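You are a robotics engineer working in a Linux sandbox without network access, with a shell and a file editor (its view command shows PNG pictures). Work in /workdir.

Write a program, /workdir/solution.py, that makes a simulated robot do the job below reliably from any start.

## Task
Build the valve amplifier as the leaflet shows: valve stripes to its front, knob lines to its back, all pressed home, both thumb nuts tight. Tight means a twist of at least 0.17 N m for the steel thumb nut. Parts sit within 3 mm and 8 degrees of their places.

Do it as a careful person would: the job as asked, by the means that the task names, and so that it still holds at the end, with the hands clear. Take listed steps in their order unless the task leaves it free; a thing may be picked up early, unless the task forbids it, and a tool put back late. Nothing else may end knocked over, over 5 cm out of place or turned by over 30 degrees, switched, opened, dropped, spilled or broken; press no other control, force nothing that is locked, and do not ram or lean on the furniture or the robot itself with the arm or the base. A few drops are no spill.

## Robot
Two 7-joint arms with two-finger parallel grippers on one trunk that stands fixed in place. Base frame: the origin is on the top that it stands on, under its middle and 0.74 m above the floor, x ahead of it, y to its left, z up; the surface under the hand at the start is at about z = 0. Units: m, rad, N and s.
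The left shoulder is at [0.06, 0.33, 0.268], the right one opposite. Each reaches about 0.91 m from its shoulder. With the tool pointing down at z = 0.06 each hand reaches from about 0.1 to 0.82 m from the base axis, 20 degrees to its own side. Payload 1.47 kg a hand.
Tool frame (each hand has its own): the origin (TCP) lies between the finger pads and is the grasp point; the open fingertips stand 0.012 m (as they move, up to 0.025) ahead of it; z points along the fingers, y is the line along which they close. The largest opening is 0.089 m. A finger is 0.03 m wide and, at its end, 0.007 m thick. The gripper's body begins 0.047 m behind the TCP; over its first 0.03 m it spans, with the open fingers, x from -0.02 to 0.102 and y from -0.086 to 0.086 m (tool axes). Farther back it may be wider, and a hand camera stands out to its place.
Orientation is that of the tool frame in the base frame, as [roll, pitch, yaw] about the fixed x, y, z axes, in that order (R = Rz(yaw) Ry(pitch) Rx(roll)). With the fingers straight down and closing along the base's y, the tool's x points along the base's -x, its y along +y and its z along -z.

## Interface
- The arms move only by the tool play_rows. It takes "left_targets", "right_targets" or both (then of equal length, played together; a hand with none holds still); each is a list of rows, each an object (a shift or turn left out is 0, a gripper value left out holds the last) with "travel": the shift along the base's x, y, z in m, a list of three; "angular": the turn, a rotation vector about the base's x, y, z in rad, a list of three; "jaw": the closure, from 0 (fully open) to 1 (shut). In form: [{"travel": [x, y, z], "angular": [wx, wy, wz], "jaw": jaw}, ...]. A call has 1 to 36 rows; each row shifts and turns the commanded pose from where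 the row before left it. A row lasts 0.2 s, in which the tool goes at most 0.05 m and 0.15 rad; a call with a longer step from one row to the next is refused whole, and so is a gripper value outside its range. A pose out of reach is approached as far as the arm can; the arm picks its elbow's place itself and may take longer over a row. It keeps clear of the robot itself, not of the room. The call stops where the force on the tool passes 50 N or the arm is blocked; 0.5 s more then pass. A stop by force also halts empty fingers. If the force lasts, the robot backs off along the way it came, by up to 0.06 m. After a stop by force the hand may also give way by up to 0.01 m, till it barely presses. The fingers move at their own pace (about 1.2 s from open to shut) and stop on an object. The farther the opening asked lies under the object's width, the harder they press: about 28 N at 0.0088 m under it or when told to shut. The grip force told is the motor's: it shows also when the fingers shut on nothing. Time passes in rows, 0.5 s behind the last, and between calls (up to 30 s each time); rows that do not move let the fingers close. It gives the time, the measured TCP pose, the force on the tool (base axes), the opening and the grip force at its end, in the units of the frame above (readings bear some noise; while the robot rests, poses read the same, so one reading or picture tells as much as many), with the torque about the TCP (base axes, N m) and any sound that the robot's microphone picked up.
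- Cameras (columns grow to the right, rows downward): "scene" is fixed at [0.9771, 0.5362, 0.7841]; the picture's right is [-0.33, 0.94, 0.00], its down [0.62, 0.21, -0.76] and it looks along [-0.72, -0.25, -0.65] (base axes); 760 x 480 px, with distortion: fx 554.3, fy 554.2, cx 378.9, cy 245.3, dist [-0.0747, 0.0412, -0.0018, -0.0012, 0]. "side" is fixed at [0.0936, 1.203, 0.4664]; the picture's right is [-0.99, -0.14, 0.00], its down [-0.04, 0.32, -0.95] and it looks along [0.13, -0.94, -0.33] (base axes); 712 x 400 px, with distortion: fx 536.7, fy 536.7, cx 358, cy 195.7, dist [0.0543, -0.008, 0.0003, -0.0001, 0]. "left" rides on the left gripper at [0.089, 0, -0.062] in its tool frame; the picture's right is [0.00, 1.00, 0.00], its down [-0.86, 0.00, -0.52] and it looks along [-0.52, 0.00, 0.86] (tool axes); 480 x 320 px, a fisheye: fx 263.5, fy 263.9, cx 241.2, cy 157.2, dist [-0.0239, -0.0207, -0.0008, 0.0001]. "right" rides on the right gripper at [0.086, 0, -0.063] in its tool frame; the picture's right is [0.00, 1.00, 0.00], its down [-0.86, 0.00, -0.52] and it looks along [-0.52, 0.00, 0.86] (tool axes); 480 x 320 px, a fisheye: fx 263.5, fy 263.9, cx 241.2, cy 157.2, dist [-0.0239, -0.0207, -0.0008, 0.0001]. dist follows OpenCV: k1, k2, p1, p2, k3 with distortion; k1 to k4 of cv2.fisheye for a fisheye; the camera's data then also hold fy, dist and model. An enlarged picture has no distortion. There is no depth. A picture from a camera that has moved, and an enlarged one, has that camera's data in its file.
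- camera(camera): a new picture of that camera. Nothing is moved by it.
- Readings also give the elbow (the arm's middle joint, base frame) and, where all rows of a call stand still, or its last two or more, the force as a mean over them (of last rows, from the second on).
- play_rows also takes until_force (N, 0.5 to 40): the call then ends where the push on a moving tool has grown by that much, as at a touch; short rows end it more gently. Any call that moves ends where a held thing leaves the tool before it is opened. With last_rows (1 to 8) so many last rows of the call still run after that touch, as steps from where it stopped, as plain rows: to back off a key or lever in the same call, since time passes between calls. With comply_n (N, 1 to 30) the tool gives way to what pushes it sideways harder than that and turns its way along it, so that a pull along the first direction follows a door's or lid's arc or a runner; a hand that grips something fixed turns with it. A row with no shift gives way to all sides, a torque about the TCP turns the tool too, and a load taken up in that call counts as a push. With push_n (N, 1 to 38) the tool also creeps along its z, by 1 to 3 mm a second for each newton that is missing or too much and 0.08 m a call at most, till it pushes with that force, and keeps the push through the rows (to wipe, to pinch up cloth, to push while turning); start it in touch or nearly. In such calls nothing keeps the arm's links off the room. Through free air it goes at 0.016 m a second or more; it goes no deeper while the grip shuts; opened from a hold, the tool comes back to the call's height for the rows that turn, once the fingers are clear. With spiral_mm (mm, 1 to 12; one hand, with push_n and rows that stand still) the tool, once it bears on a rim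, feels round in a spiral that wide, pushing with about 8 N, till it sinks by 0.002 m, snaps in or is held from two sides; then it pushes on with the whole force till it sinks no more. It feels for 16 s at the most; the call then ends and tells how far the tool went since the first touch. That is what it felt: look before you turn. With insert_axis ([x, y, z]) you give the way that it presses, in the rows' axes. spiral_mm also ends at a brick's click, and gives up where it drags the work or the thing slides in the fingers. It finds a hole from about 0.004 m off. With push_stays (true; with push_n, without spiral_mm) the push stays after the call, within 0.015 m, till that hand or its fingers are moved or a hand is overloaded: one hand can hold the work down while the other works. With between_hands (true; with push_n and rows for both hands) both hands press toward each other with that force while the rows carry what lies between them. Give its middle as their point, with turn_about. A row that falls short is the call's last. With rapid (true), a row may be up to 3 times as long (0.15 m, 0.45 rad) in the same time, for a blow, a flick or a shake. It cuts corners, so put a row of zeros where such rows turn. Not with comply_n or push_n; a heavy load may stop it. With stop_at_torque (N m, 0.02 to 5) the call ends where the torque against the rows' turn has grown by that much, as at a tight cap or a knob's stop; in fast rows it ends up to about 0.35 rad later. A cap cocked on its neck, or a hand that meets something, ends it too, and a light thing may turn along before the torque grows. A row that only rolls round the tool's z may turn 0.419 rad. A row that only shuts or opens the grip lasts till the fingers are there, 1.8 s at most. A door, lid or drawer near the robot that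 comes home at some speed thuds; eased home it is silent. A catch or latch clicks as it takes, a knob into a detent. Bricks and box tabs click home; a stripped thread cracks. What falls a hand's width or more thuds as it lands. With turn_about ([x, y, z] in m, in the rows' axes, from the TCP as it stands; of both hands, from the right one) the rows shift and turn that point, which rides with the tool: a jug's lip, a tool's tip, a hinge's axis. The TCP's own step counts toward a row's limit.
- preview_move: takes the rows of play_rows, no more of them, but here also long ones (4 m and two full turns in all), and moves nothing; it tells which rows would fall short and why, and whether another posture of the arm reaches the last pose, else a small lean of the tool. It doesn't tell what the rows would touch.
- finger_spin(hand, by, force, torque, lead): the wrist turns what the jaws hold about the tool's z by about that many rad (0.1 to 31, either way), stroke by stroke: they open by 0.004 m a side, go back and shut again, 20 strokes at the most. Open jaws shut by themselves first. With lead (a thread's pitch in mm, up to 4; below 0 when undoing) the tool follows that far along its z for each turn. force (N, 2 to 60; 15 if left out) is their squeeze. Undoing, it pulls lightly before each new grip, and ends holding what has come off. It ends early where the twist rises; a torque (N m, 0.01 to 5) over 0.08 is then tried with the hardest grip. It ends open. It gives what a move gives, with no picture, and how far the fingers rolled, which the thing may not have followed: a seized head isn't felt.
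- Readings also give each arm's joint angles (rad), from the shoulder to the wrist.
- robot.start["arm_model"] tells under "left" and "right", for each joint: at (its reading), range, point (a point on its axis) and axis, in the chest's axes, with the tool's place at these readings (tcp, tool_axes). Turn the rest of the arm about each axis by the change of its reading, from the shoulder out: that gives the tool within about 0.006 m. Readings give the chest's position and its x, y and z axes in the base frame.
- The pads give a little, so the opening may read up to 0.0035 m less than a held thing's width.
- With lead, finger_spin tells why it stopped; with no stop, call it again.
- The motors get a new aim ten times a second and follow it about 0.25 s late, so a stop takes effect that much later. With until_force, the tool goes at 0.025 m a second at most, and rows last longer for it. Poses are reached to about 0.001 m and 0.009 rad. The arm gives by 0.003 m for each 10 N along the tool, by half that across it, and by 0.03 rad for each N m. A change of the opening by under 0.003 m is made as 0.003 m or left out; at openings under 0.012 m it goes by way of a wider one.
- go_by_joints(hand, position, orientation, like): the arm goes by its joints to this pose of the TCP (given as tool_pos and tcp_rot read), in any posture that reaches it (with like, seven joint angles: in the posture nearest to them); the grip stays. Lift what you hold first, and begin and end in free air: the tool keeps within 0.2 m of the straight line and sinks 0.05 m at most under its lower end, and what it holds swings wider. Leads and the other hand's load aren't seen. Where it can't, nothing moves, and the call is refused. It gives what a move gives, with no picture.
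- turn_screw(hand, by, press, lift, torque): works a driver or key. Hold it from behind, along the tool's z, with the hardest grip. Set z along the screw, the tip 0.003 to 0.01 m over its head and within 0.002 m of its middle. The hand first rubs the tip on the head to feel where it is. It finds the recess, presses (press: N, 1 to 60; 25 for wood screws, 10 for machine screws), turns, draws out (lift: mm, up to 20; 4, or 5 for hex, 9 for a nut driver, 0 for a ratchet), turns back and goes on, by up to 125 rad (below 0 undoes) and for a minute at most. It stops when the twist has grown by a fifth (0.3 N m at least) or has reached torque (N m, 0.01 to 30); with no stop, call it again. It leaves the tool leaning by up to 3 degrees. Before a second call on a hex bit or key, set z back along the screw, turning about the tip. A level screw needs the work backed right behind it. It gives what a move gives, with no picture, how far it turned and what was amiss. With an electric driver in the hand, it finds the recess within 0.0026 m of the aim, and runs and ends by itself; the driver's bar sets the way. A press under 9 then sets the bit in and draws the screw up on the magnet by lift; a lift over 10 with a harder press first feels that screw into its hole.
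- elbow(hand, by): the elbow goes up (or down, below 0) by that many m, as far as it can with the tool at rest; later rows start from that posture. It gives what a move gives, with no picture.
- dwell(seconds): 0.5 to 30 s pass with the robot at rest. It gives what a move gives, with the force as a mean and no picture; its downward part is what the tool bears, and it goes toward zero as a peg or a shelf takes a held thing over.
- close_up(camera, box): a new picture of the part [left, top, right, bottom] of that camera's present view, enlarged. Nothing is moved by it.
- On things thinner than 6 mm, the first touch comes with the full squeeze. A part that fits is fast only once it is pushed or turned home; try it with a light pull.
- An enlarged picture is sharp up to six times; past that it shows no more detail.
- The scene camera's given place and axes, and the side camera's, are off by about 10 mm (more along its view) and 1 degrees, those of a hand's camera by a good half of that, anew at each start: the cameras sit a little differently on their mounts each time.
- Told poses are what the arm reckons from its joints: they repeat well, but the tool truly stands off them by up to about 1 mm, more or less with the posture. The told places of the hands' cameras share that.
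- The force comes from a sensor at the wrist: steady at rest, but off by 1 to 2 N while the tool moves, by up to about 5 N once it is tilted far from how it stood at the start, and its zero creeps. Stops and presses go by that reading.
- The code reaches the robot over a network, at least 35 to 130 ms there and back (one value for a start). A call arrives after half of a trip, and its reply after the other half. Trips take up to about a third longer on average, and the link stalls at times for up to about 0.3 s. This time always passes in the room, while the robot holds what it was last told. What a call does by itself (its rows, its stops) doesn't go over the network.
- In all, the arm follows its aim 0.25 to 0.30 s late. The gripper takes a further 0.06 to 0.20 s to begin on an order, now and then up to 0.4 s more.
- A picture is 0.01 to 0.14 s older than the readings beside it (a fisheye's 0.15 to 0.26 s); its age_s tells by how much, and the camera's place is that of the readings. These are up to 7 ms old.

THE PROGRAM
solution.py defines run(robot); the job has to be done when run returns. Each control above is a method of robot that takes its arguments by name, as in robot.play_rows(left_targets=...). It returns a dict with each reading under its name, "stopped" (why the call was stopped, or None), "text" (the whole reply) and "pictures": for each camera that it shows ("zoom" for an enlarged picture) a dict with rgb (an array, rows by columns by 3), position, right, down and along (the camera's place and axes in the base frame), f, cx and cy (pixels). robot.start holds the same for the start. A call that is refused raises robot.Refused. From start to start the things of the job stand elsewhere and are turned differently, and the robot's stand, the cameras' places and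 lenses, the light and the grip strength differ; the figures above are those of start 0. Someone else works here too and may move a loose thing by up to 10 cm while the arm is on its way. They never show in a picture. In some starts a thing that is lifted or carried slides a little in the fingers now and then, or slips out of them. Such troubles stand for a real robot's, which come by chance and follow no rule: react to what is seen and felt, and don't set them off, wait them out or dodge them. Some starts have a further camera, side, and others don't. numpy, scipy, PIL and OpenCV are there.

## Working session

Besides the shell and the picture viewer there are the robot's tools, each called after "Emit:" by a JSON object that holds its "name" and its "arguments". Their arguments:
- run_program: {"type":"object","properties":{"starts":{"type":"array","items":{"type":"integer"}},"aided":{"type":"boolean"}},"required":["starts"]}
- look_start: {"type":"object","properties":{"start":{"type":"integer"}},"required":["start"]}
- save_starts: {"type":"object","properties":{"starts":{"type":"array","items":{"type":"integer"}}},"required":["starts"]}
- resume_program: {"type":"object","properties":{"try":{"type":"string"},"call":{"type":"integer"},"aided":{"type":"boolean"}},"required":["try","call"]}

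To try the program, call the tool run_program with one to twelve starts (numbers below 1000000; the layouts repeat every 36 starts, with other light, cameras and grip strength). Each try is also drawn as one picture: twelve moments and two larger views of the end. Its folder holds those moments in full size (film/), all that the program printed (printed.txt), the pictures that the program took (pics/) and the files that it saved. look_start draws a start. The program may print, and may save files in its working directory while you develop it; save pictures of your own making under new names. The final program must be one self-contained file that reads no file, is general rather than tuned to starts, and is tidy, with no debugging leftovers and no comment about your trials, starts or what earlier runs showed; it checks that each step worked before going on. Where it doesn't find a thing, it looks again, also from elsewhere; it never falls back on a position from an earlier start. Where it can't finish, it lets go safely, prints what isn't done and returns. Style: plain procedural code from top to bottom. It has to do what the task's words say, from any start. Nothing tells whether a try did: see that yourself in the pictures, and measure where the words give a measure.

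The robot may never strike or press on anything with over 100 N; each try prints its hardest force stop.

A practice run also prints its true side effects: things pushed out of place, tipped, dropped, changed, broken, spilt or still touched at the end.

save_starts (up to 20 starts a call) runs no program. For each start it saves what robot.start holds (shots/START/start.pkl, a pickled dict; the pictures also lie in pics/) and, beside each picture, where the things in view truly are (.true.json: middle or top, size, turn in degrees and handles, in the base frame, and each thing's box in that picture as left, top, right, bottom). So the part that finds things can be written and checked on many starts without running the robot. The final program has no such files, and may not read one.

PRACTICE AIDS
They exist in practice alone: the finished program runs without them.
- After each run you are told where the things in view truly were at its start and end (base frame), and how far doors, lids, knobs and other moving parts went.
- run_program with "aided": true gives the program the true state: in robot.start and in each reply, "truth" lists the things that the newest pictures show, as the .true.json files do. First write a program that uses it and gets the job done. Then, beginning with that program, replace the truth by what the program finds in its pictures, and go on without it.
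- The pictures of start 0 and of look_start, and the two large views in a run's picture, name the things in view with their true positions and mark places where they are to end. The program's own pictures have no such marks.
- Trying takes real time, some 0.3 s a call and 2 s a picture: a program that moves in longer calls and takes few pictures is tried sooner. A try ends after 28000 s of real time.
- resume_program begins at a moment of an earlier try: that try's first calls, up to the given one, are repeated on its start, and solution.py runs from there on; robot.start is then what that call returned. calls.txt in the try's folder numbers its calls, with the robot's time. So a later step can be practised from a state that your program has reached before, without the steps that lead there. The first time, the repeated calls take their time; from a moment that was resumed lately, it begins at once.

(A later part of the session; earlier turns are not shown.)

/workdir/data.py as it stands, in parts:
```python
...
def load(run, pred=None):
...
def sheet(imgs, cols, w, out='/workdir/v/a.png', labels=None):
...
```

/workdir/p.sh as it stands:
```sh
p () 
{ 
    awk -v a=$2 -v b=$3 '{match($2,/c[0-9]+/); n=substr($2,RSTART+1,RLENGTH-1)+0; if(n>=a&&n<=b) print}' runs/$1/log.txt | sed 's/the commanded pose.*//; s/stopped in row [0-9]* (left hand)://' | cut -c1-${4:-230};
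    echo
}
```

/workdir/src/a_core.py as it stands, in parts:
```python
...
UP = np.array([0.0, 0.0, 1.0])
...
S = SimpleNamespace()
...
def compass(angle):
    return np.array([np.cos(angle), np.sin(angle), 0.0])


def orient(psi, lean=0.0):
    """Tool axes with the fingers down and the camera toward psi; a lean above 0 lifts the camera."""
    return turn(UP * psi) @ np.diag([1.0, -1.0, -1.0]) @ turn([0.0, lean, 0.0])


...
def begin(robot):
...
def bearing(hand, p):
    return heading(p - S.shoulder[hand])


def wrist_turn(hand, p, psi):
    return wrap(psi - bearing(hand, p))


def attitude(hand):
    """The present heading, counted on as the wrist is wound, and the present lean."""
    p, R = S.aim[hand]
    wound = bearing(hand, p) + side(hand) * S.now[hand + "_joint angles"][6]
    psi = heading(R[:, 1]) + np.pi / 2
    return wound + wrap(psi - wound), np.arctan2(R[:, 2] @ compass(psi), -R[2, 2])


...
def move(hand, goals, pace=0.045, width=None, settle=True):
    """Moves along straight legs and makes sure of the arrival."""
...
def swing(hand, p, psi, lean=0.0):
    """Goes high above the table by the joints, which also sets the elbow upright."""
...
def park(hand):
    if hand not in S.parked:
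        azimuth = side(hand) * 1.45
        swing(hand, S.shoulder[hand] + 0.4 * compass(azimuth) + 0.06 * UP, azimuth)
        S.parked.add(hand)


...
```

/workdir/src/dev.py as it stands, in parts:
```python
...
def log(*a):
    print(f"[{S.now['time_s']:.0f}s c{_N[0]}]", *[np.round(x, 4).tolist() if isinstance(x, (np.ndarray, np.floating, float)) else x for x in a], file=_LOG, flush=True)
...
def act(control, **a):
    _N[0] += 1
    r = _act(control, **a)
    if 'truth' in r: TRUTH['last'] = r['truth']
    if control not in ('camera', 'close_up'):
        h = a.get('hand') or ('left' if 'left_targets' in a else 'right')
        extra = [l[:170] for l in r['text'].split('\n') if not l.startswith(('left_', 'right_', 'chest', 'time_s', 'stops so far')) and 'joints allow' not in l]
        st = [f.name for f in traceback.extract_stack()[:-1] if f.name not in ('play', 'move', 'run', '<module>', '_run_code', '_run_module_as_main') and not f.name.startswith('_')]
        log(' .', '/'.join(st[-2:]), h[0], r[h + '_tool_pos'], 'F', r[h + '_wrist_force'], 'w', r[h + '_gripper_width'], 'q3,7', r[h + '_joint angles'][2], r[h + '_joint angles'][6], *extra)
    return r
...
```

View /workdir/runs/015_start55/film.png

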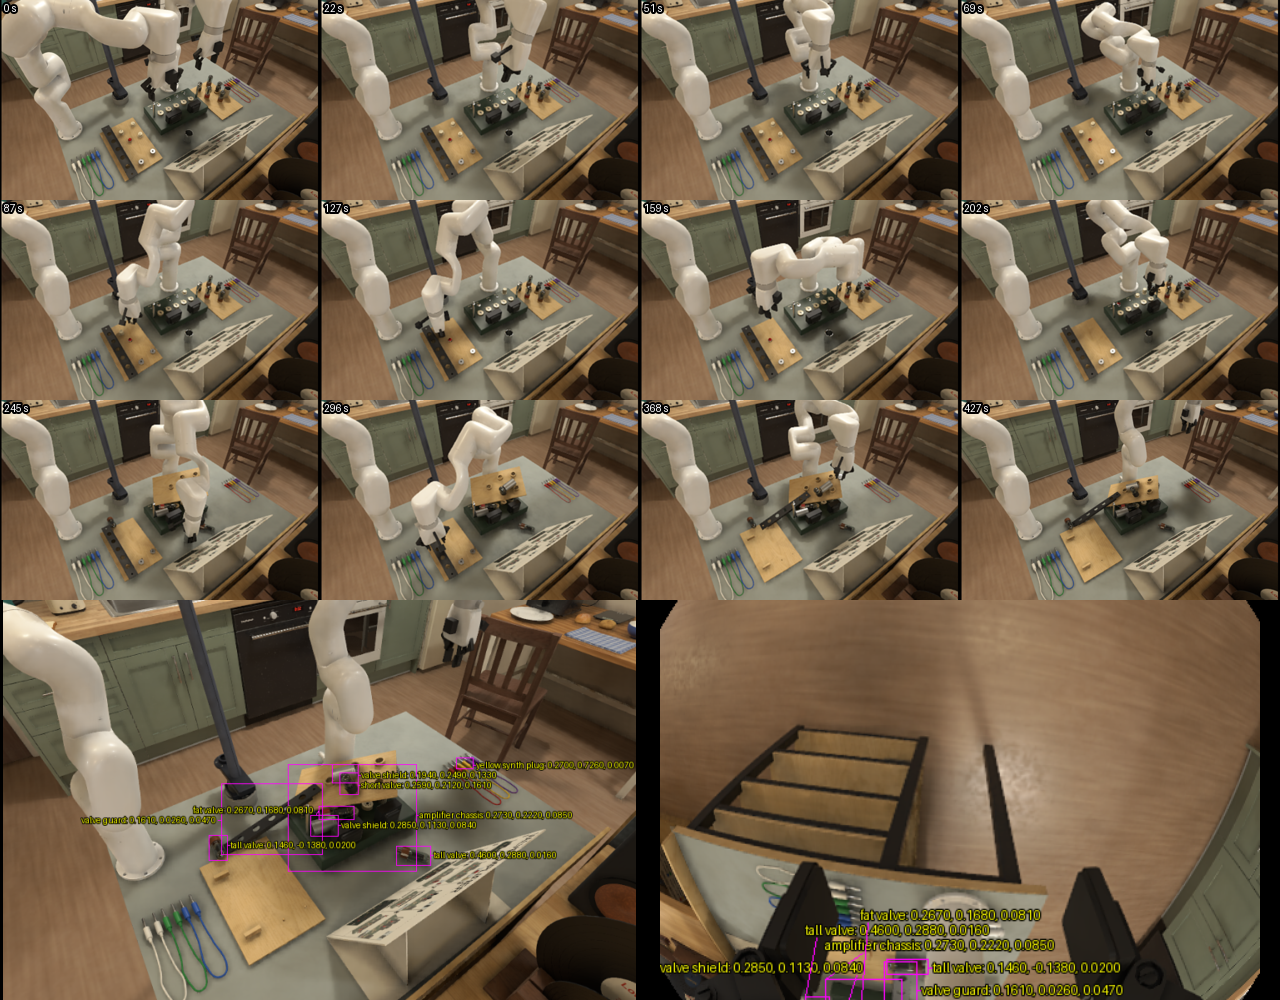

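```bash
cd /workdir; python3 -c "
from data import *
V=load('015_start55', lambda d: (d['tag'][0]=='near' and d['tag'][1]=='short') or 149<=d['call']<=158)
sheet([v['rgb'] for v in V],4,400,labels=[str(v['tag'])[:50] for v in V])
"
```

```text
(no output)
```

View /workdir/v/a.png

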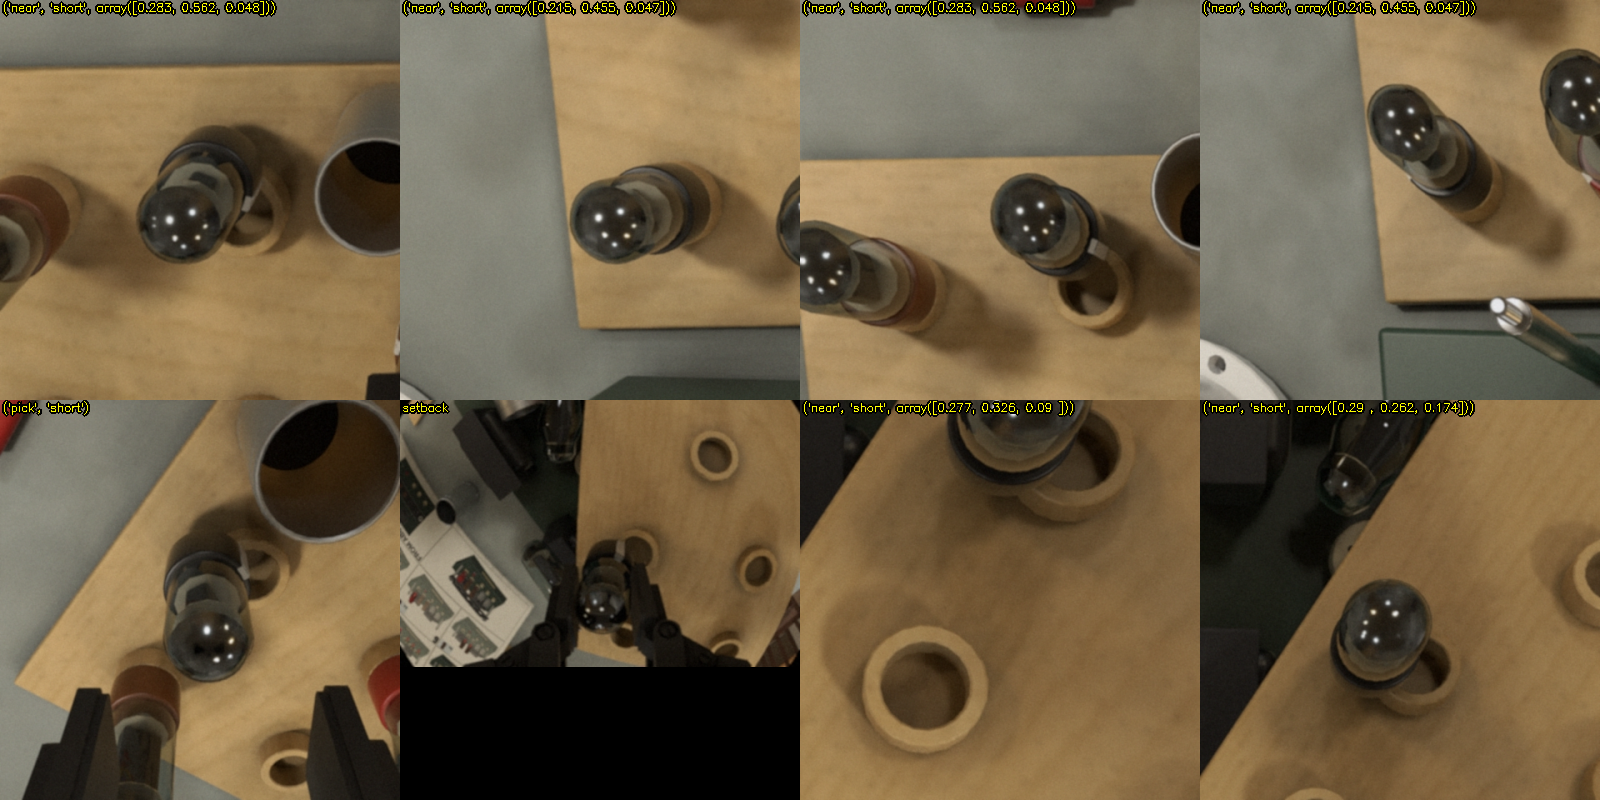

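```bash
cd /workdir; cat > src/probe1.py <<'EOF'

import re
def legs(hand, goals):
    p0, R0 = S.aim[hand]; psi0, lean0 = attitude(hand); rows = []; marks = []
    for p, psi, lean in goals:
        psi = bearing(hand, p) + wrist_turn(hand, p, psi)
        n = int(abs(psi - psi0) / 1.0) + 1; pa = p0
        for k in range(1, n + 1):
            s = k / n; pk = pa + s * (p - pa); R = orient(psi0 + s * (psi - psi0), lean0 + s * (lean - lean0))
            rows.append({'travel': (pk - p0).tolist(), 'angular': Rotation.from_matrix(R @ R0.T).as_rotvec().tolist()}); p0, R0 = pk, R
        psi0, lean0 = psi, lean; marks.append(len(rows))
    return rows, marks
def probe(hand, goals):
    rows, marks = legs(hand, goals)
    t = S.robot.preview_move(**{hand + '_targets': rows})['text']
    if 'every row' in t: return '.'
    row = int(re.search(r'\(row (\d+)', t).group(1)); k = int(np.searchsorted(marks, row))
    return ('abcd' if 'body' in t else 'ABCD' if 'other arm' in t else '1234')[k]
def table(hand, z0=.13, az=-.05, radii=(.135, .16, .185, .21), leans=(0, -.15, -.3)):
    for lean in leans:
        out = []
        for r in radii:
            c = np.r_[.06, .33, 0] + r * compass(az); s = ''
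            for d in range(-150, 151, 30):
                l = lean if abs(d) <= 90 else -lean
                s += probe(hand, [(c + UP * z0, az + np.radians(d), l), (c + UP * .07, az + np.radians(d), l), (c + UP * .2, az + np.radians(d), l)])
            out.append(f'r{r}:{s}')
        log('TABLE', hand, 'lean', lean, *out)
def run(robot):
    begin(robot); park('right')
    p = np.array([.25, -.05, .32])
    swing('left', p, 0.); move('left', [(np.r_[p[:2], .13], 0., 0)]); log('Q', S.now['left_joint angles']); table('left')
    p = np.array([.40, -.08, .32])
    swing('left', p, -1.5); move('left', [(np.r_[p[:2], .13], -1.5, 0)]); log('Q', S.now['left_joint angles']); table('left')
    p = np.array([.30, .32, .32])
    swing('left', p, 0); log('Q', S.now['left_joint angles']); table('left', .2)
    p = np.array([.3, .55, .32])
    swing('left', p, 0); move('left', [(np.r_[p[:2], .2], 0., 0)]); log('Q', S.now['left_joint angles']); table('left', .2)
    for az in (1.45, 2.2):
        swing('left', S.shoulder['left'] + .35 * compass(az) + .06 * UP, az)
        p = np.array([.25, -.05, .32])
        swing('right', p, 0.); move('right', [(np.r_[p[:2], .13], 0., 0)]); log('Q', S.now['right_joint angles'], S.now['left_joint angles']); table('right', leans=(0, -.3))
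EOF
cat src/a_core.py src/probe1.py src/dev.py | sed "s/if control not in ('camera', 'close_up'):/if control not in ('camera', 'close_up', 'preview_move'):/" > solution.py; sed -i "s/if control not in ('camera', 'close_up'):/if control not in ('camera', 'close_up', 'preview_move'):/" src/dev.py
```

```text
(no output)
```

Emit:
{"name": "run_program", "arguments": {"starts": [1]}}

```text
start 1: the program ran to its end; ended at 118 s after 722 calls; force stops 0; side effects: none; picture: runs/016_start1/film.png
truly, at the start (base frame, m): amplifier chassis middle [0.279, 0.208, 0.085], turned -100.0 degrees; valve shield middle [0.392, 0.591, 0.042], turned -49.0 degrees; valve shield middle [0.533, 0.504, 0.033], turned 15.0 degrees; valve guard middle [0.32, -0.165, 0.031], turned 0.0 degrees; short valve middle [0.215, 0.455, 0.047], turned -65.0 degrees; short valve middle [0.29, 0.545, 0.047], turned -120.0 degrees; tall valve middle [0.215, 0.545, 0.055], turned -80.0 degrees; tall valve middle [0.36, 0.5, 0.055], turned -105.0 degrees; fat valve middle [0.29, 0.455, 0.058], turned -55.0 degrees; cream knob middle [0.22, -0.03, 0.018], turned -60.0 degrees; cream knob middle [0.22, -0.09, 0.018], turned -110.0 degrees; cream knob middle [0.3, -0.03, 0.018], turned -130.0 degrees; red lamp cap middle [0.3, -0.09, 0.018], turned -90.0 degrees; steel thumb nut middle [0.42, -0.03, 0.018], turned -90.0 degrees; steel thumb nut middle [0.42, -0.09, 0.018], turned -90.0 degrees; amplifier leaflet middle [0.602, 0.193, 0.133], turned -88.0 degrees
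truly, at the end (base frame, m): amplifier chassis middle [0.279, 0.208, 0.085], turned -100.0 degrees; valve shield middle [0.392, 0.591, 0.042], turned -49.0 degrees; valve shield middle [0.533, 0.504, 0.033], turned 15.0 degrees; valve guard middle [0.32, -0.165, 0.031], turned 0.0 degrees; short valve middle [0.215, 0.455, 0.047], turned -65.0 degrees; short valve middle [0.29, 0.545, 0.047], turned -120.0 degrees; tall valve middle [0.215, 0.545, 0.055], turned -80.0 degrees; tall valve middle [0.36, 0.5, 0.055], turned -105.0 degrees; fat valve middle [0.29, 0.455, 0.058], turned -55.0 degrees; cream knob middle [0.22, -0.03, 0.018], turned -60.0 degrees; cream knob middle [0.22, -0.09, 0.018], turned -110.0 degrees; cream knob middle [0.3, -0.03, 0.018], turned -130.0 degrees; red lamp cap middle [0.3, -0.09, 0.018], turned -90.0 degrees; steel thumb nut middle [0.42, -0.03, 0.018], turned -90.0 degrees; steel thumb nut middle [0.42, -0.09, 0.018], turned -90.0 degrees; knob board middle [0.32, -0.105, 0.013], turned -90.0 degrees
```

```bash
cd /workdir; grep -E 'TABLE|\] Q|END' $(ls -d runs/*_start1 | tail -1)/log.txt
```

```text
[11s c3] Q [1.059, -0.014, 0.045, 2.361, 0.005, 0.787, 1.101]
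[11s c3] TABLE left lean 0 r0.135:aaab222baaa r0.16:c.c.....c.2 r0.185:..........2 r0.21:...........
[11s c3] TABLE left lean -0.15 r0.135:aaab...baba r0.16:..c.....b.. r0.185:........... r0.21:...........
[11s c3] TABLE left lean -0.3 r0.135:baab...babb r0.16:........c.. r0.185:........... r0.21:...........
[32s c6] Q [0.831, 0.316, 0.051, 1.934, -0.021, 0.892, -0.6]
[32s c6] TABLE left lean 0 r0.135:aba2222baba r0.16:c.c.....c.b r0.185:........... r0.21:...........
[32s c6] TABLE left lean -0.15 r0.135:bbab...baba r0.16:..c.....c.. r0.185:........... r0.21:...........
[32s c6] TABLE left lean -0.3 r0.135:.bab...babb r0.16:..c.....c.. r0.185:........... r0.21:...........
[51s c8] Q [0.038, -0.836, 0.002, 2.449, 0.003, 1.527, 0.038]
[51s c8] TABLE left lean 0 r0.135:aaab222baaa r0.16:c.c.....c.b r0.185:........... r0.21:...........
[51s c8] TABLE left lean -0.15 r0.135:bbab...babb r0.16:........c.. r0.185:........... r0.21:...........
[51s c8] TABLE left lean -0.3 r0.135:.bab...babb r0.16:........c.. r0.185:........... r0.21:...........
[69s c10] Q [-0.75, -0.469, 0.01, 2.567, 0.003, 1.042, -0.744]
[69s c10] TABLE left lean 0 r0.135:aaab222aaaa r0.16:c.c.....c.b r0.185:........... r0.21:...........
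[69s c10] TABLE left lean -0.15 r0.135:bbab...baaa r0.16:..c.....c.. r0.185:........... r0.21:...........
[69s c10] TABLE left lean -0.3 r0.135:.bab...baab r0.16:..c.....c.. r0.185:........... r0.21:...........
[92s c14] Q [0.918, -0.298, 0.052, 2.653, 0.031, 0.784, 0.946] [-1.398, -0.436, -0.042, 2.175, -0.017, 1.403, 0.014]
[92s c14] TABLE right lean 0 r0.135:AAAAAAAAAAA r0.16:AAAAAAAAAAA r0.185:ACACAAACAAC r0.21:C.CC....CC.
[92s c14] TABLE right lean -0.3 r0.135:AAAAAAAAAAA r0.16:A1AAACA1AAA r0.185:A1CC..111CA r0.21:11C...111..
[108s c18] Q [0.92, -0.3, 0.058, 2.653, 0.021, 0.787, 0.96] [-2.128, -0.44, -0.058, 2.178, -0.026, 1.4, 0.021]
[108s c18] TABLE right lean 0 r0.135:AAAAAAAAAAA r0.16:AAAAAAAAAAA r0.185:AAAAAAAAAAA r0.21:..........C
[108s c18] TABLE right lean -0.3 r0.135:AAAACCAAAAA r0.16:11ACC.1AAAA r0.185:11....111.A r0.21:11...3111.C
[108s c18] END cpu 1.9069 real 597.9237
```

```bash
cd /workdir; cat > ev.py <<'EOF'
from data import *
import sys
for run in sorted(glob.glob('runs/015_*')):
    run = run[5:]
    if run.endswith('55'): continue
    V = []
    with open(f'runs/{run}/pics.pkl','rb') as f:
        while True:
            try: d = pickle.load(f)
            except Exception: break
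            d.pop('rgb'); V.append(d)
    seen = {}
    for v in V:
        for t in v['truth'] or []:
            c = np.array(t['centre'])
            if c[2] > .062 and 'chassis' not in t['name'] or 'synth' in t['name']: continue
            L = seen.setdefault(t['name'], [])
            if not any(np.linalg.norm(c - o) < .0025 for o in L):
                L.append(c)
                if v['time'] > 50: print(run, v['time'], v['call'], v['tag'] if isinstance(v['tag'], str) else v['tag'][:2], t['name'], c, t['yaw'], t['tilt'])
EOF
python3 ev.py; . ./p.sh; p 015_start42 61 67 170; p 015_start60 77 83 170; p 015_start43 76 80 170;  p 015_start42 250 256 170
```

```text
015_start42 67.0 70 ('pick', 'knob') cream knob [ 0.367 -0.094  0.018] -135.0 0
015_start42 408.4 256 setback steel thumb nut [ 0.42  -0.052  0.021] -64.0 49
015_start43 83.0 80 ('pick', 'knob') cream knob [ 0.199 -0.054  0.018] -59.0 0
015_start51 190.2 146 ('pick', 'cap') red lamp cap [ 0.439 -0.345  0.018] -90.0 0
015_start52 406.1 256 ('held', 'nut') knob board [ 0.305 -0.096  0.013] -87.0 0
015_start60 104.0 88 ('pick', 'knob') cream knob [ 0.261 -0.065  0.018] -60.0 0
015_start60 179.8 133 ('held', 'short') tall valve [0.364 0.463 0.024] 81.0 91
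015_start62 72.1 72 survey cream knob [0.199 0.3   0.061] -87.0 0
015_start70 405.3 247 ('held', 'nut') steel thumb nut [ 0.421 -0.093  0.018] -90.0 0
[52s c61]  . calibrate/rest l [0.2581, 0.2183, 0.2499] F [-0.2, 0.1, -0.3] w 0.0884 q3,7 0.201 -0.192
[52s c62] choose knob 1.4971 left -0.5236 -0.1222 0.0123 0.0075 0.0 0.1842
[56s c63]  . do/travel l [0.3005, -0.03, 0.0829] F [0.0, -0.3, 0.0] w 0.0419 q3,7 0.744 0.581
[59s c65]  . do/feel_along l [0.3005, -0.0294, 0.037] F [-0.1, 0.0, -0.2] w 0.0419 q3,7 0.653 0.705
[61s c66]  . do/set_fingers l [0.3005, -0.0293, 0.0368] F [-0.1, -0.1, -0.1] w 0.0 q3,7 0.653 0.705
[61s c66] BAD GRIP GAIN knob 0.0
[62s c67]  . do/set_fingers l [0.3005, -0.0293, 0.0368] F [0.0, -0.1, 0.0] w 0.0604 q3,7 0.653 0.705

[85s c77]  . do/rest l [0.2208, 0.3117, 0.1226] F [-0.3, 0.7, 0.3] w 0.0308 q3,7 -0.899 0.744
[85s c78] SEATED GAIN knob [0.1755, 1.9338, 0.0] 0 4.0
[85s c78] choose knob 2.0198 left 0.3491 -0.192 0.0169 0.0075 0.0 0.4879
[89s c79]  . do/travel l [0.2204, -0.0298, 0.0828] F [0.1, 0.3, 0.0] w 0.0416 q3,7 -1.4 1.45
[92s c81]  . do/feel_along l [0.2209, -0.0298, 0.0367] F [-0.6, 0.7, -0.5] w 0.0416 q3,7 -1.019 1.154
[94s c82]  . do/set_fingers l [0.2206, -0.0299, 0.0369] F [-0.3, 0.4, 0.2] w 0.0 q3,7 -1.019 1.155
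[94s c82] BAD GRIP TONE knob 0.0
[96s c83]  . do/set_fingers l [0.2206, -0.0298, 0.0368] F [0.0, 0.5, 0.3] w 0.0596 q3,7 -1.019 1.155

[78s c76]  . do/rise l [0.2181, 0.2891, 0.1232] F [0.2, -0.2, 0.0] w 0.0308 q3,7 -0.852 -0.457
[79s c77]  . do/rest l [0.2182, 0.2891, 0.1231] F [0.2, 0.0, 0.1] w 0.0308 q3,7 -0.853 -0.457
[79s c78] SEATED GAIN knob [0.5313, 2.0505, 0.0] 0 -13.0
[79s c78] choose knob 1.7571 left -1.0472 -1.4661 0.0182 0.0075 0.0 0.3506
[83s c79]  . do/travel l [0.213, -0.0267, 0.0831] F [0.3, -0.2, 0.1] w 0.0416 q3,7 -1.131 0.152

[400s c250]  . do/travel l [0.4193, -0.0303, 0.0837] F [-0.1, -0.4, 0.2] w 0.0449 q3,7 0.799 1.625
[404s c252]  . do/feel_along l [0.4194, -0.0306, 0.0375] F [-0.2, -0.2, 0.2] w 0.0449 q3,7 0.71 1.684
[405s c253]  . do/set_fingers l [0.4195, -0.0305, 0.0377] F [-0.1, -0.2, 0.3] w 0.0248 q3,7 0.71 1.684
[406s c254]  . do/rise l [0.4198, -0.0303, 0.0623] F [-0.2, 0.2, -0.3] w 0.0248 q3,7 0.749 1.648
[408s c255]  . do/travel l [0.4128, -0.0003, 0.2186] F [-0.2, -0.2, 0.3] w 0.0 q3,7 0.925 1.401 heard: thud  the held thing left the tool; 
[408s c255] SETBACK left thumb nut the left hand could not go on:  the held thing left the tool; 
[408s c256] TRUTH 0.0 [('nut', [0.42, -0.052, 0.021], 49), ('nut', [0.42, -0.09, 0.018], 0)]
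```

```bash
cd /workdir; grep -h INHAND runs/015_start{36,38,39,42,43,51,52,57,60,70}/log.txt | sed 's/.*INHAND //' | python3 -c "
import sys,re,numpy as np,collections
D=collections.defaultdict(list)
for l in sys.stdin:
    m=re.match(r'(.*) \[(.*)\] tilt (\S+) yaw (\S+)',l); k=m[1].split()[-1] if 'valve' not in m[1] or 'guard' in m[1] else m[1].split()[-2]
    D[k].append(eval('['+m[2]+']')+[float(m[3]),float(m[4])])
for k,v in D.items():
    v=np.array(v); print(k,len(v),'sd',v.std(0).round(1),'max',abs(v).max(0).round(1))
"; grep -h 'SEATED' runs/015_start{36,38,39,42,43,51,52,57,60,70}/log.txt | sed 's/.*SEATED //' | python3 -c "
import sys,re,numpy as np
for l in sys.stdin:
    m=re.match(r'(.*) \[(.*)\] (\S+) (\S+)',l); v=eval('['+m[2]+']')
    if np.hypot(*v[:2])>1.5 or abs(v[2])>.6 or float(m[3])>1 or (abs(float(m[4]))>3 and ('knob' in m[1] or m[1].endswith('valve'))): print(l.strip())
"
```

```text
knob 28 sd [0.5 0.7 0.4 0.  2.4] max [1.2 1.6 1.2 0.  7.4]
cap 10 sd [0.4 0.6 0.3 0.  0.8] max [0.6 1.1 0.9 0.  2.2]
short 20 sd [0.4 0.8 0.3 0.  0.3] max [1.2 2.1 0.8 0.  1.1]
shield 15 sd [0.5 0.7 0.3 0.  1.1] max [1.1 1.3 0.9 0.  4.3]
tall 18 sd [0.5 0.8 0.3 0.3 1.2] max [1.1 1.7 0.6 1.  4.1]
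fat 10 sd [0.3 0.5 0.4 0.3 0.1] max [0.5 1.3 0.9 1.  0.2]
guard 10 sd [1.3 0.4 2.8 0.  0.2] max [3.6 0.8 8.8 0.  0.3]
nut 19 sd [0.4 0.7 0.3 0.5 2.7] max [1.1 1.3 1.1 2.  9. ]
GAIN knob [-0.4082, 0.2271, 1.0] 0 0.0
lamp cap [1.2401, -0.8837, 1.0] 0 13.0
GAIN knob [0.1182, 0.3729, 7.9079] 38 12.0
left thumb nut [-1.5306, 0.0221, -0.5] 0 47.0
GAIN knob [-0.4941, 0.9793, 1.0] 0 0.0
first tall valve [-1.0, 0.0, 1.0] 0 -5.0
fat valve [-1.2692, -0.2804, 1.0] 0 8.0
right thumb nut [-1.683, 0.2148, -0.5] 0 -13.0
TONE knob [1.0876, 0.1451, 0.0] 0 -5.0
first short valve [1.5933, -0.4557, 0.0] 0 0.0
first tall valve [0.0, 0.0, 0.0] 0 -4.0
fat valve [-0.5933, 0.4557, 1.0] 0 10.0
GAIN knob [0.5313, 2.0505, 0.0] 0 -13.0
VOLUME knob [-0.3396, -0.5192, 0.0] 0 -7.0
VOLUME knob [-0.3396, -0.4808, 0.0] 0 4.0
lamp cap [-0.1864, 0.0919, 1.0] 0 46.0
GAIN knob [0.9319, 0.9393, 0.0] 0 7.0
GAIN knob [0.1755, 1.9338, 0.0] 0 4.0
first tall valve [0.0, 0.0, 0.0] 0 -4.0
fat valve [-1.1849, -0.0158, 1.0] 0 1.0
GAIN knob [-0.8245, 0.9338, 1.0] 0 -1.0
left thumb nut [-1.5306, 0.0221, -0.5] 0 169.0
```

```bash
cd /workdir; . ./p.sh; for s in 36 38 39 42 43 51 52 57 60 70; do grep -E 'INHAND .*knob|SEATED .*knob|RESULT .*knob' runs/015_start$s/log.txt | awk '{if($3=="INHAND"){printf "%s %s in %s | ", $1,$4,$12; t=substr($1,2)+0} else if($3=="RESULT"){printf "%s dt %d | ", $6, substr($1,2)-t} else print $6,$7,$8,"yaw",$10}' | sed "s/^/$s /"; done | paste - - | column -t -s$'\t'; p 015_start43 66 77 200
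```

```text
[61s c66]  . do/feel_along l [0.2939, -0.0268, 0.0374] F [0.0, -0.2, 0.2] w 0.042 q3,7 0.316 -1.178
[63s c67]  . do/set_fingers l [0.2941, -0.0269, 0.0377] F [0.2, -0.1, 0.3] w 0.022 q3,7 0.316 -1.178
[64s c68]  . do/rise l [0.2943, -0.0267, 0.0631] F [0.0, -0.2, -0.2] w 0.022 q3,7 0.339 -1.213
[69s c69]  . do/travel l [0.2187, 0.287, 0.116] F [0.0, 0.0, 0.1] w 0.022 q3,7 -0.386 -0.906
[69s c71] INHAND GAIN knob [0.192, 0.0569, -0.7029] tilt 0 yaw -0.1231 
[71s c72]  . do l [0.2183, 0.2882, 0.0986] F [0.0, -0.4, -0.2] w 0.0217 q3,7 -0.806 -0.621
[72s c73]  . do/feel_along l [0.2187, 0.288, 0.094] F [-0.1, 0.2, 0.9] w 0.0217 q3,7 -0.892 -0.571  the force on the tool changed by as much as was asked; 
[76s c74]  . do l [0.2182, 0.2893, 0.0832] F [0.1, 1.0, 0.5] w 0.0217 q3,7 -1.059 -0.489 the left tool went since the first touch: [-0.0005, 0.0011, -0.0106] heard: snap  it sank and bears again, or i
[76s c74] RESULT GAIN knob True 0.0002
[77s c75]  . do/set_fingers l [0.2181, 0.2893, 0.0831] F [0.1, 0.0, 0.1] w 0.0308 q3,7 -1.059 -0.489
[78s c76]  . do/rise l [0.2181, 0.2891, 0.1232] F [0.2, -0.2, 0.0] w 0.0308 q3,7 -0.852 -0.457
[79s c77]  . do/rest l [0.2182, 0.2891, 0.1231] F [0.2, 0.0, 0.1] w 0.0308 q3,7 -0.853 -0.457
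bash: column: command not found
```

```bash
cd /workdir; python3 -c "
from data import *
V=[]
for r in ('015_start43','015_start42','015_start60'):
    V+=load(r, lambda d: d['tag'][0] in('pick','held','target','done') and d['tag'][1] in('knob',))[:4]
V+=load('015_start42', lambda d: d['call'] in (256,265,266,251))
sheet([v['rgb'] for v in V],4,380,labels=[str(v['tag'])[:50] for v in V])
"
```

```text
(no output)
```

View /workdir/v/a.png

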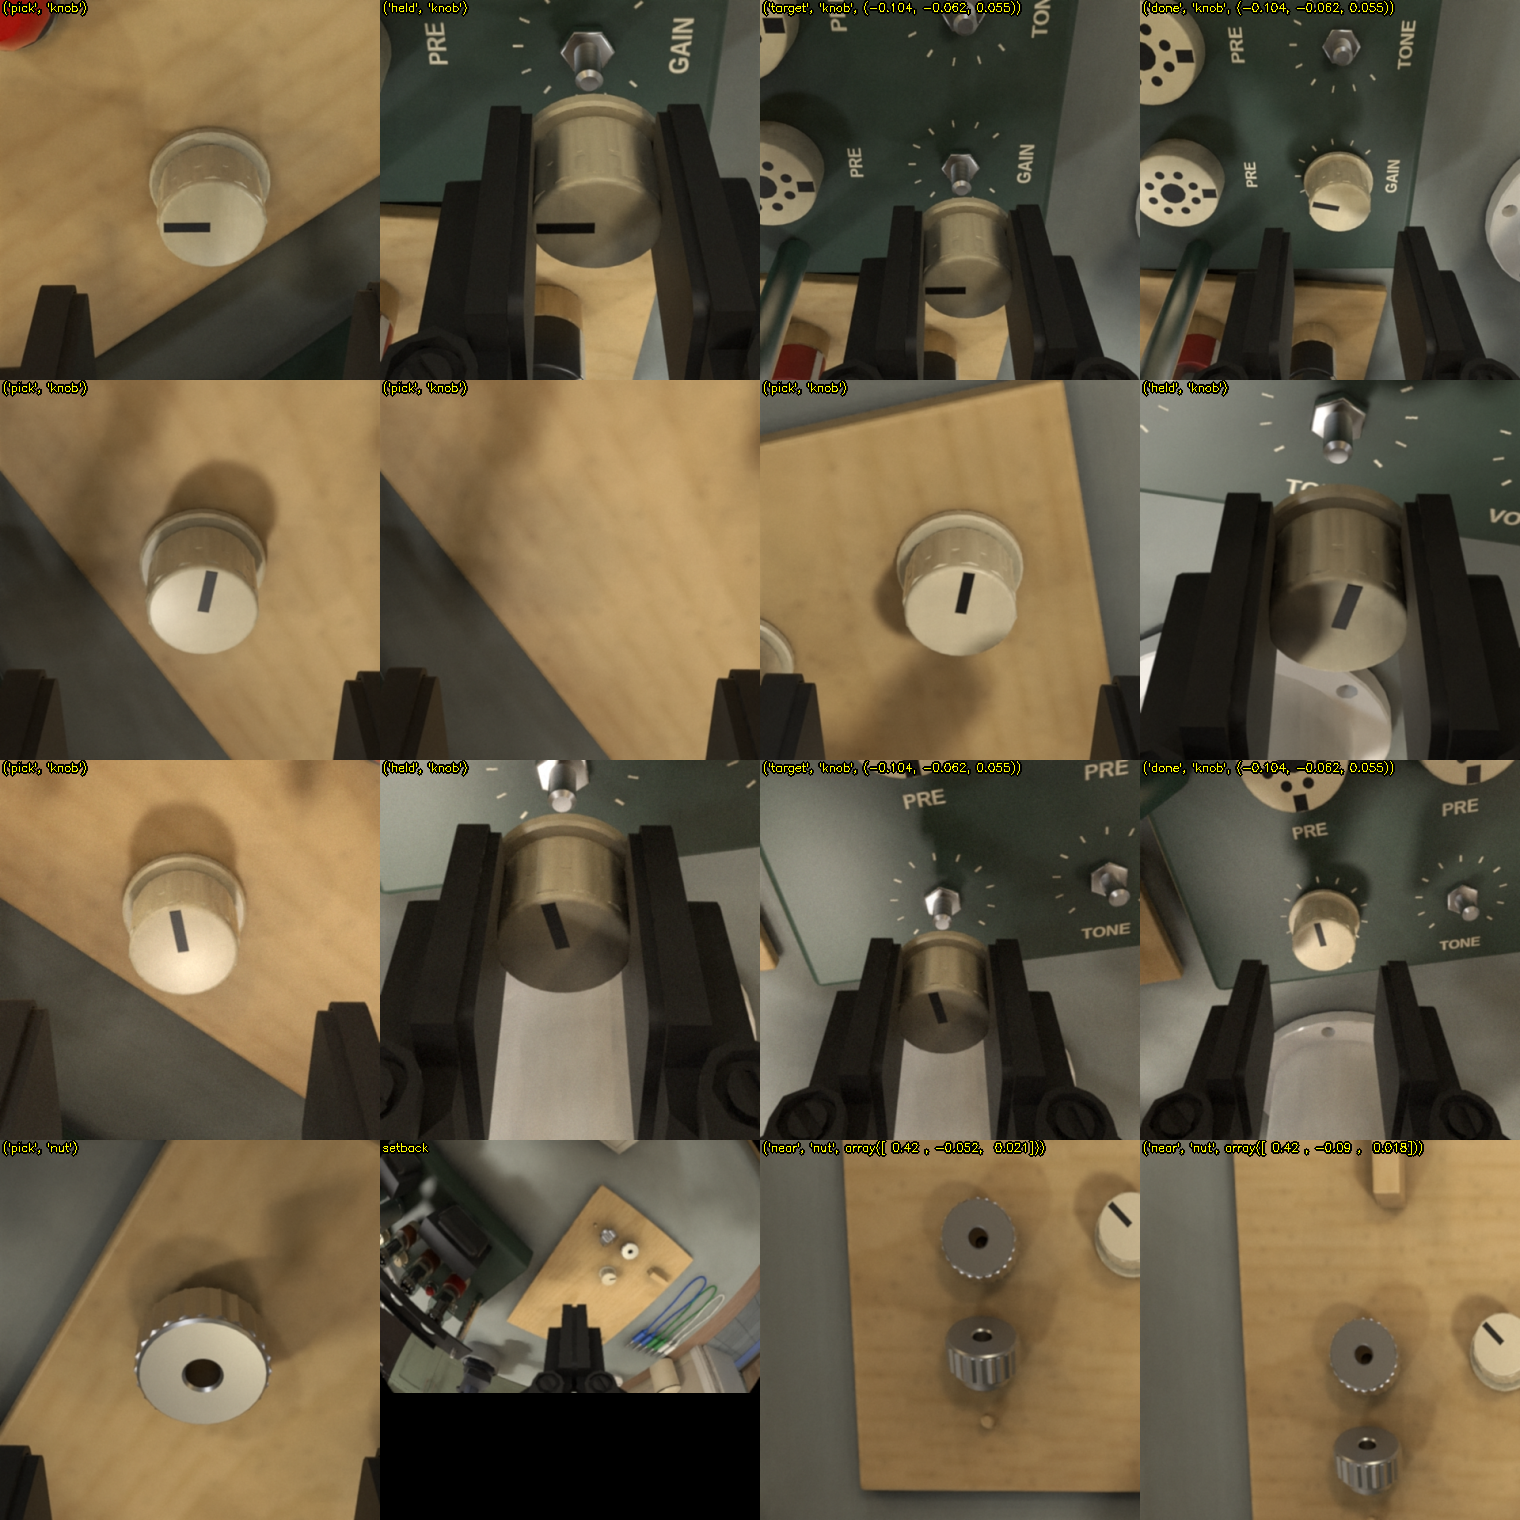

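```bash
cd /workdir; python3 -c "
from data import *
V=[]
A=load('015_start39', lambda d: d['tag'][0] in('pick','held','target','done') and d['dist'] is None)
for k in ('short','fat','shield','cap'):
    V+=[v for v in A if v['tag'][1]==k][:4]
sheet([v['rgb'] for v in V],4,380,labels=[str(v['tag'])[:50] for v in V])
V=[]
for k in ('tall','guard'):
    V+=[v for v in A if v['tag'][1]==k][:4]
V+=[v for v in A if v['tag'][1]=='nut'][:4]
sheet([v['rgb'] for v in V],4,380,'v/b.png',labels=[str(v['tag'])[:50] for v in V])
"
```

```text
(no output)
```

View /workdir/v/a.png

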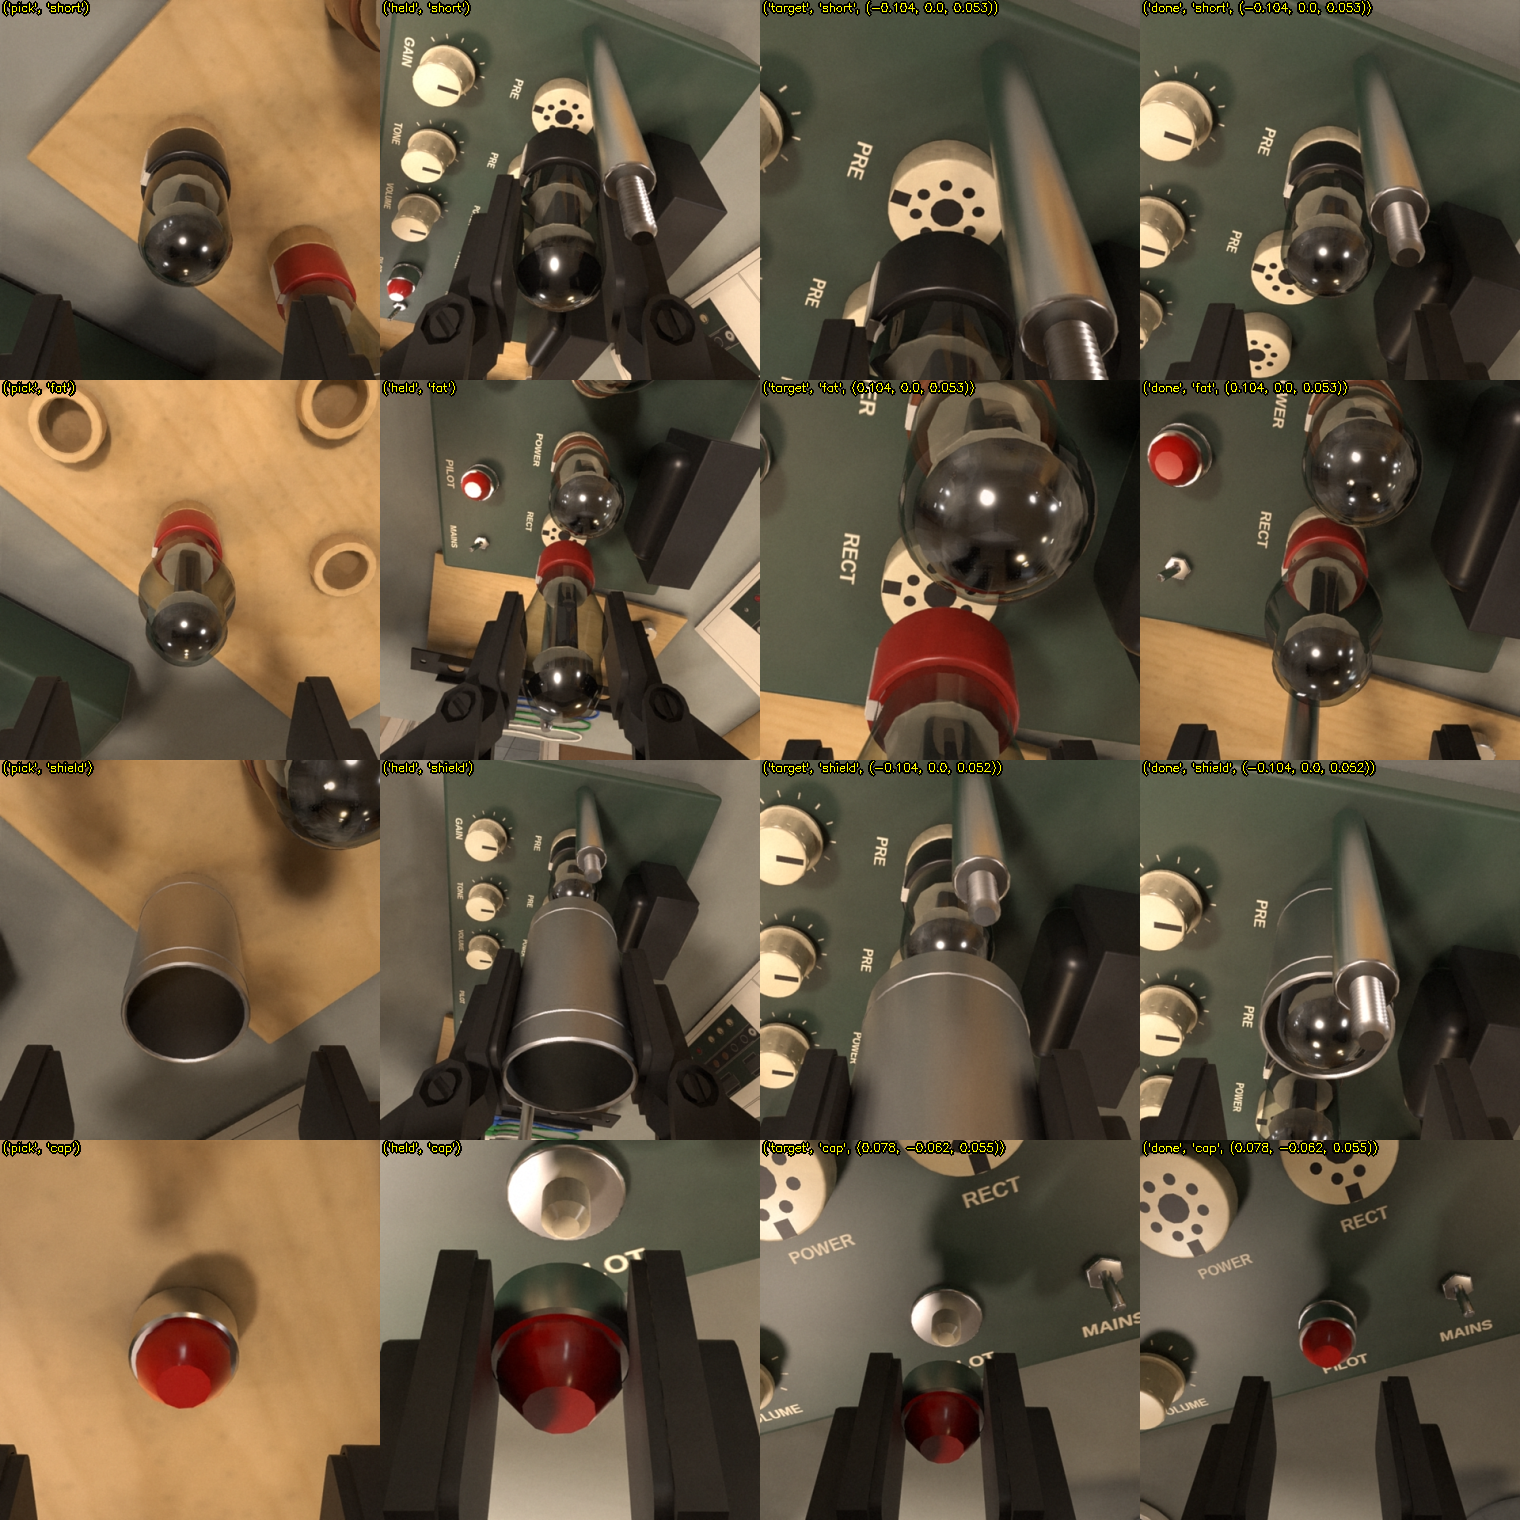

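View /workdir/v/b.png

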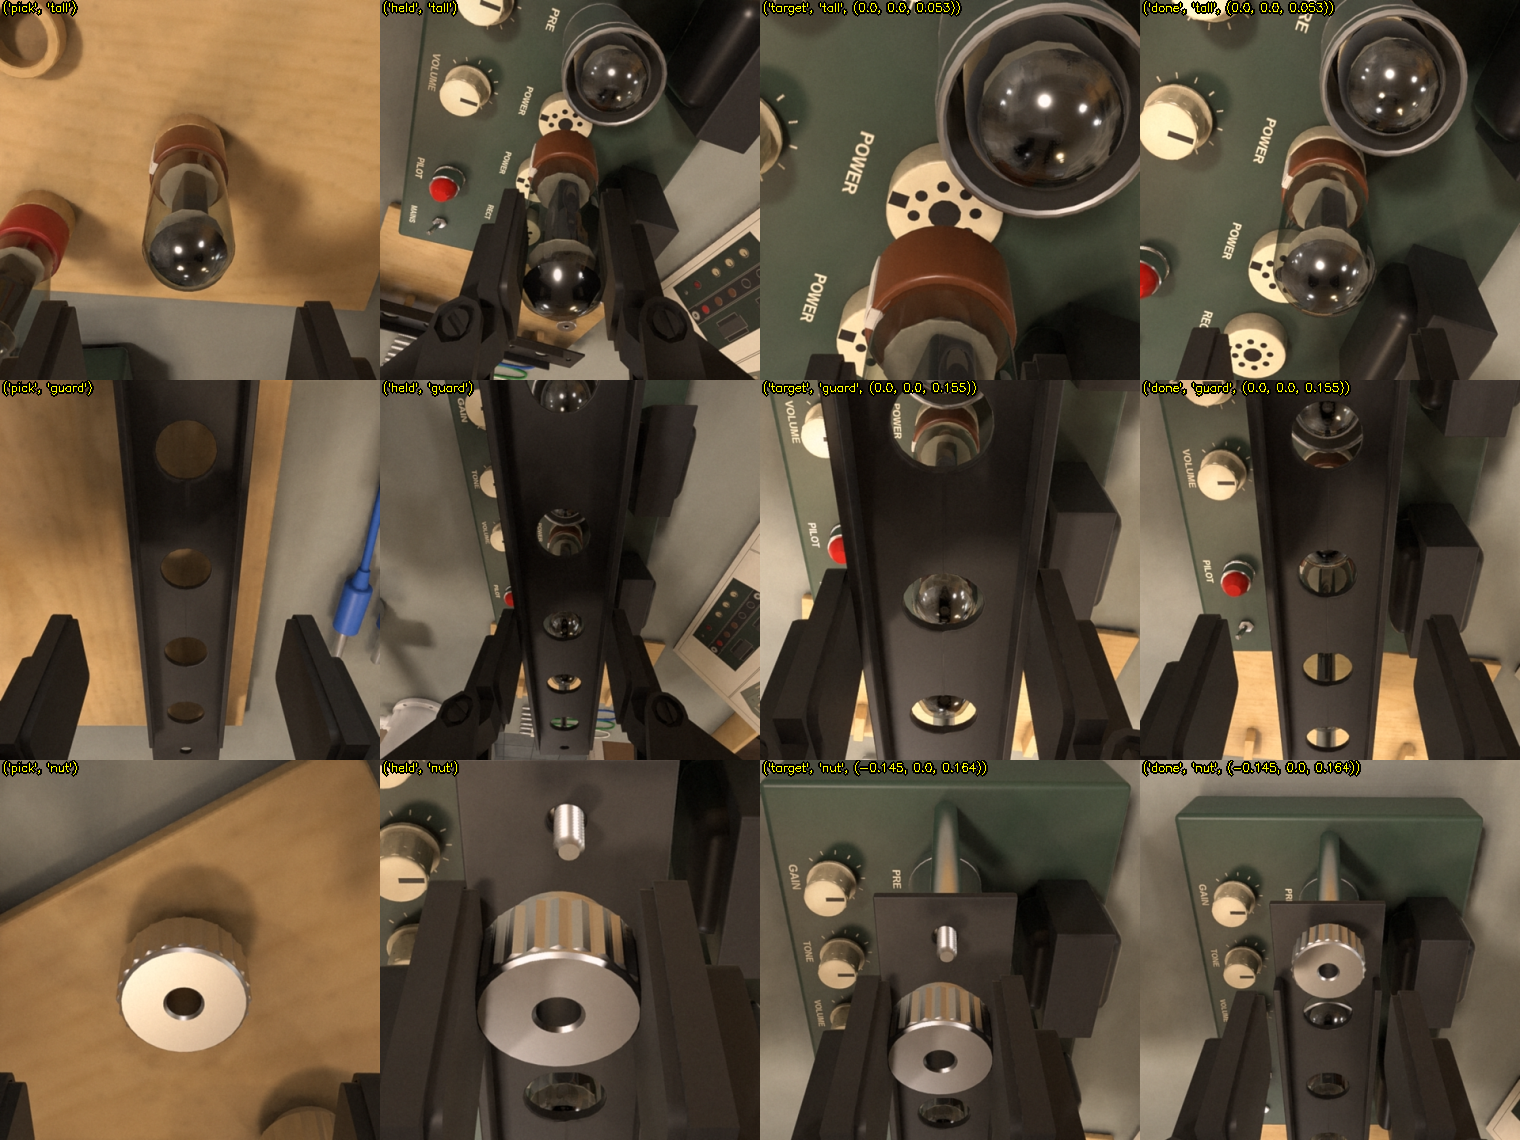

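```bash
cd /workdir; ls runs/010_start1/ | tr '\n' ' '; python3 -c "
from data import *
V=[];L=[]
for s in (38,43,57,70,52,60):
    for v in load(f'015_start{s}', lambda d: d['tag'][0]=='near' and d['tag'][1] in('shield','tall') and d['tag'][2][2]<.03):
        t=min(v['truth'],key=lambda t:np.linalg.norm(np.array(t['centre'])-v['tag'][2])); V.append(v); L.append(f\"{s} yaw {t['yaw']} tilt {t['tilt']} psi {np.degrees(np.arctan2(v['tool']['R'][1,0],v['tool']['R'][0,0])):.0f}\")
sheet([v['rgb'] for v in V][:12],4,380,labels=L); print(len(V), t)
"
```

```text
a0.pkl a0.png a1.pkl a1.png a2.pkl a2.png a3.pkl a3.png a4.pkl a4.png a5.pkl a5.png a6.pkl a6.png b0.pkl b0.png b1.pkl b1.png b2.pkl b2.png b3.pkl b3.png b4.pkl b4.png b5.pkl b5.png b6.pkl b6.png c0.pkl c0.png c1.pkl c1.png c2.pkl c2.png c3.pkl c3.png c4.pkl c4.png c5.pkl c5.png c6.pkl c6.png calls.txt d0.pkl d0.png d1.pkl d1.png d2.pkl d2.png d3.pkl d3.png d4.pkl d4.png d5.pkl d5.png d6.pkl d6.png film film.png log.txt pics printed.txt s0.pkl s0.png s1.pkl s1.png s2.pkl s2.png solution.py 10 {'name': 'tall valve', 'centre': [0.364, 0.46, 0.025], 'size': [0.032, 0.032, 0.09], 'yaw': 164.0, 'tilt': 91, 'foot_top_z': [0.008, 0.041]}
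```

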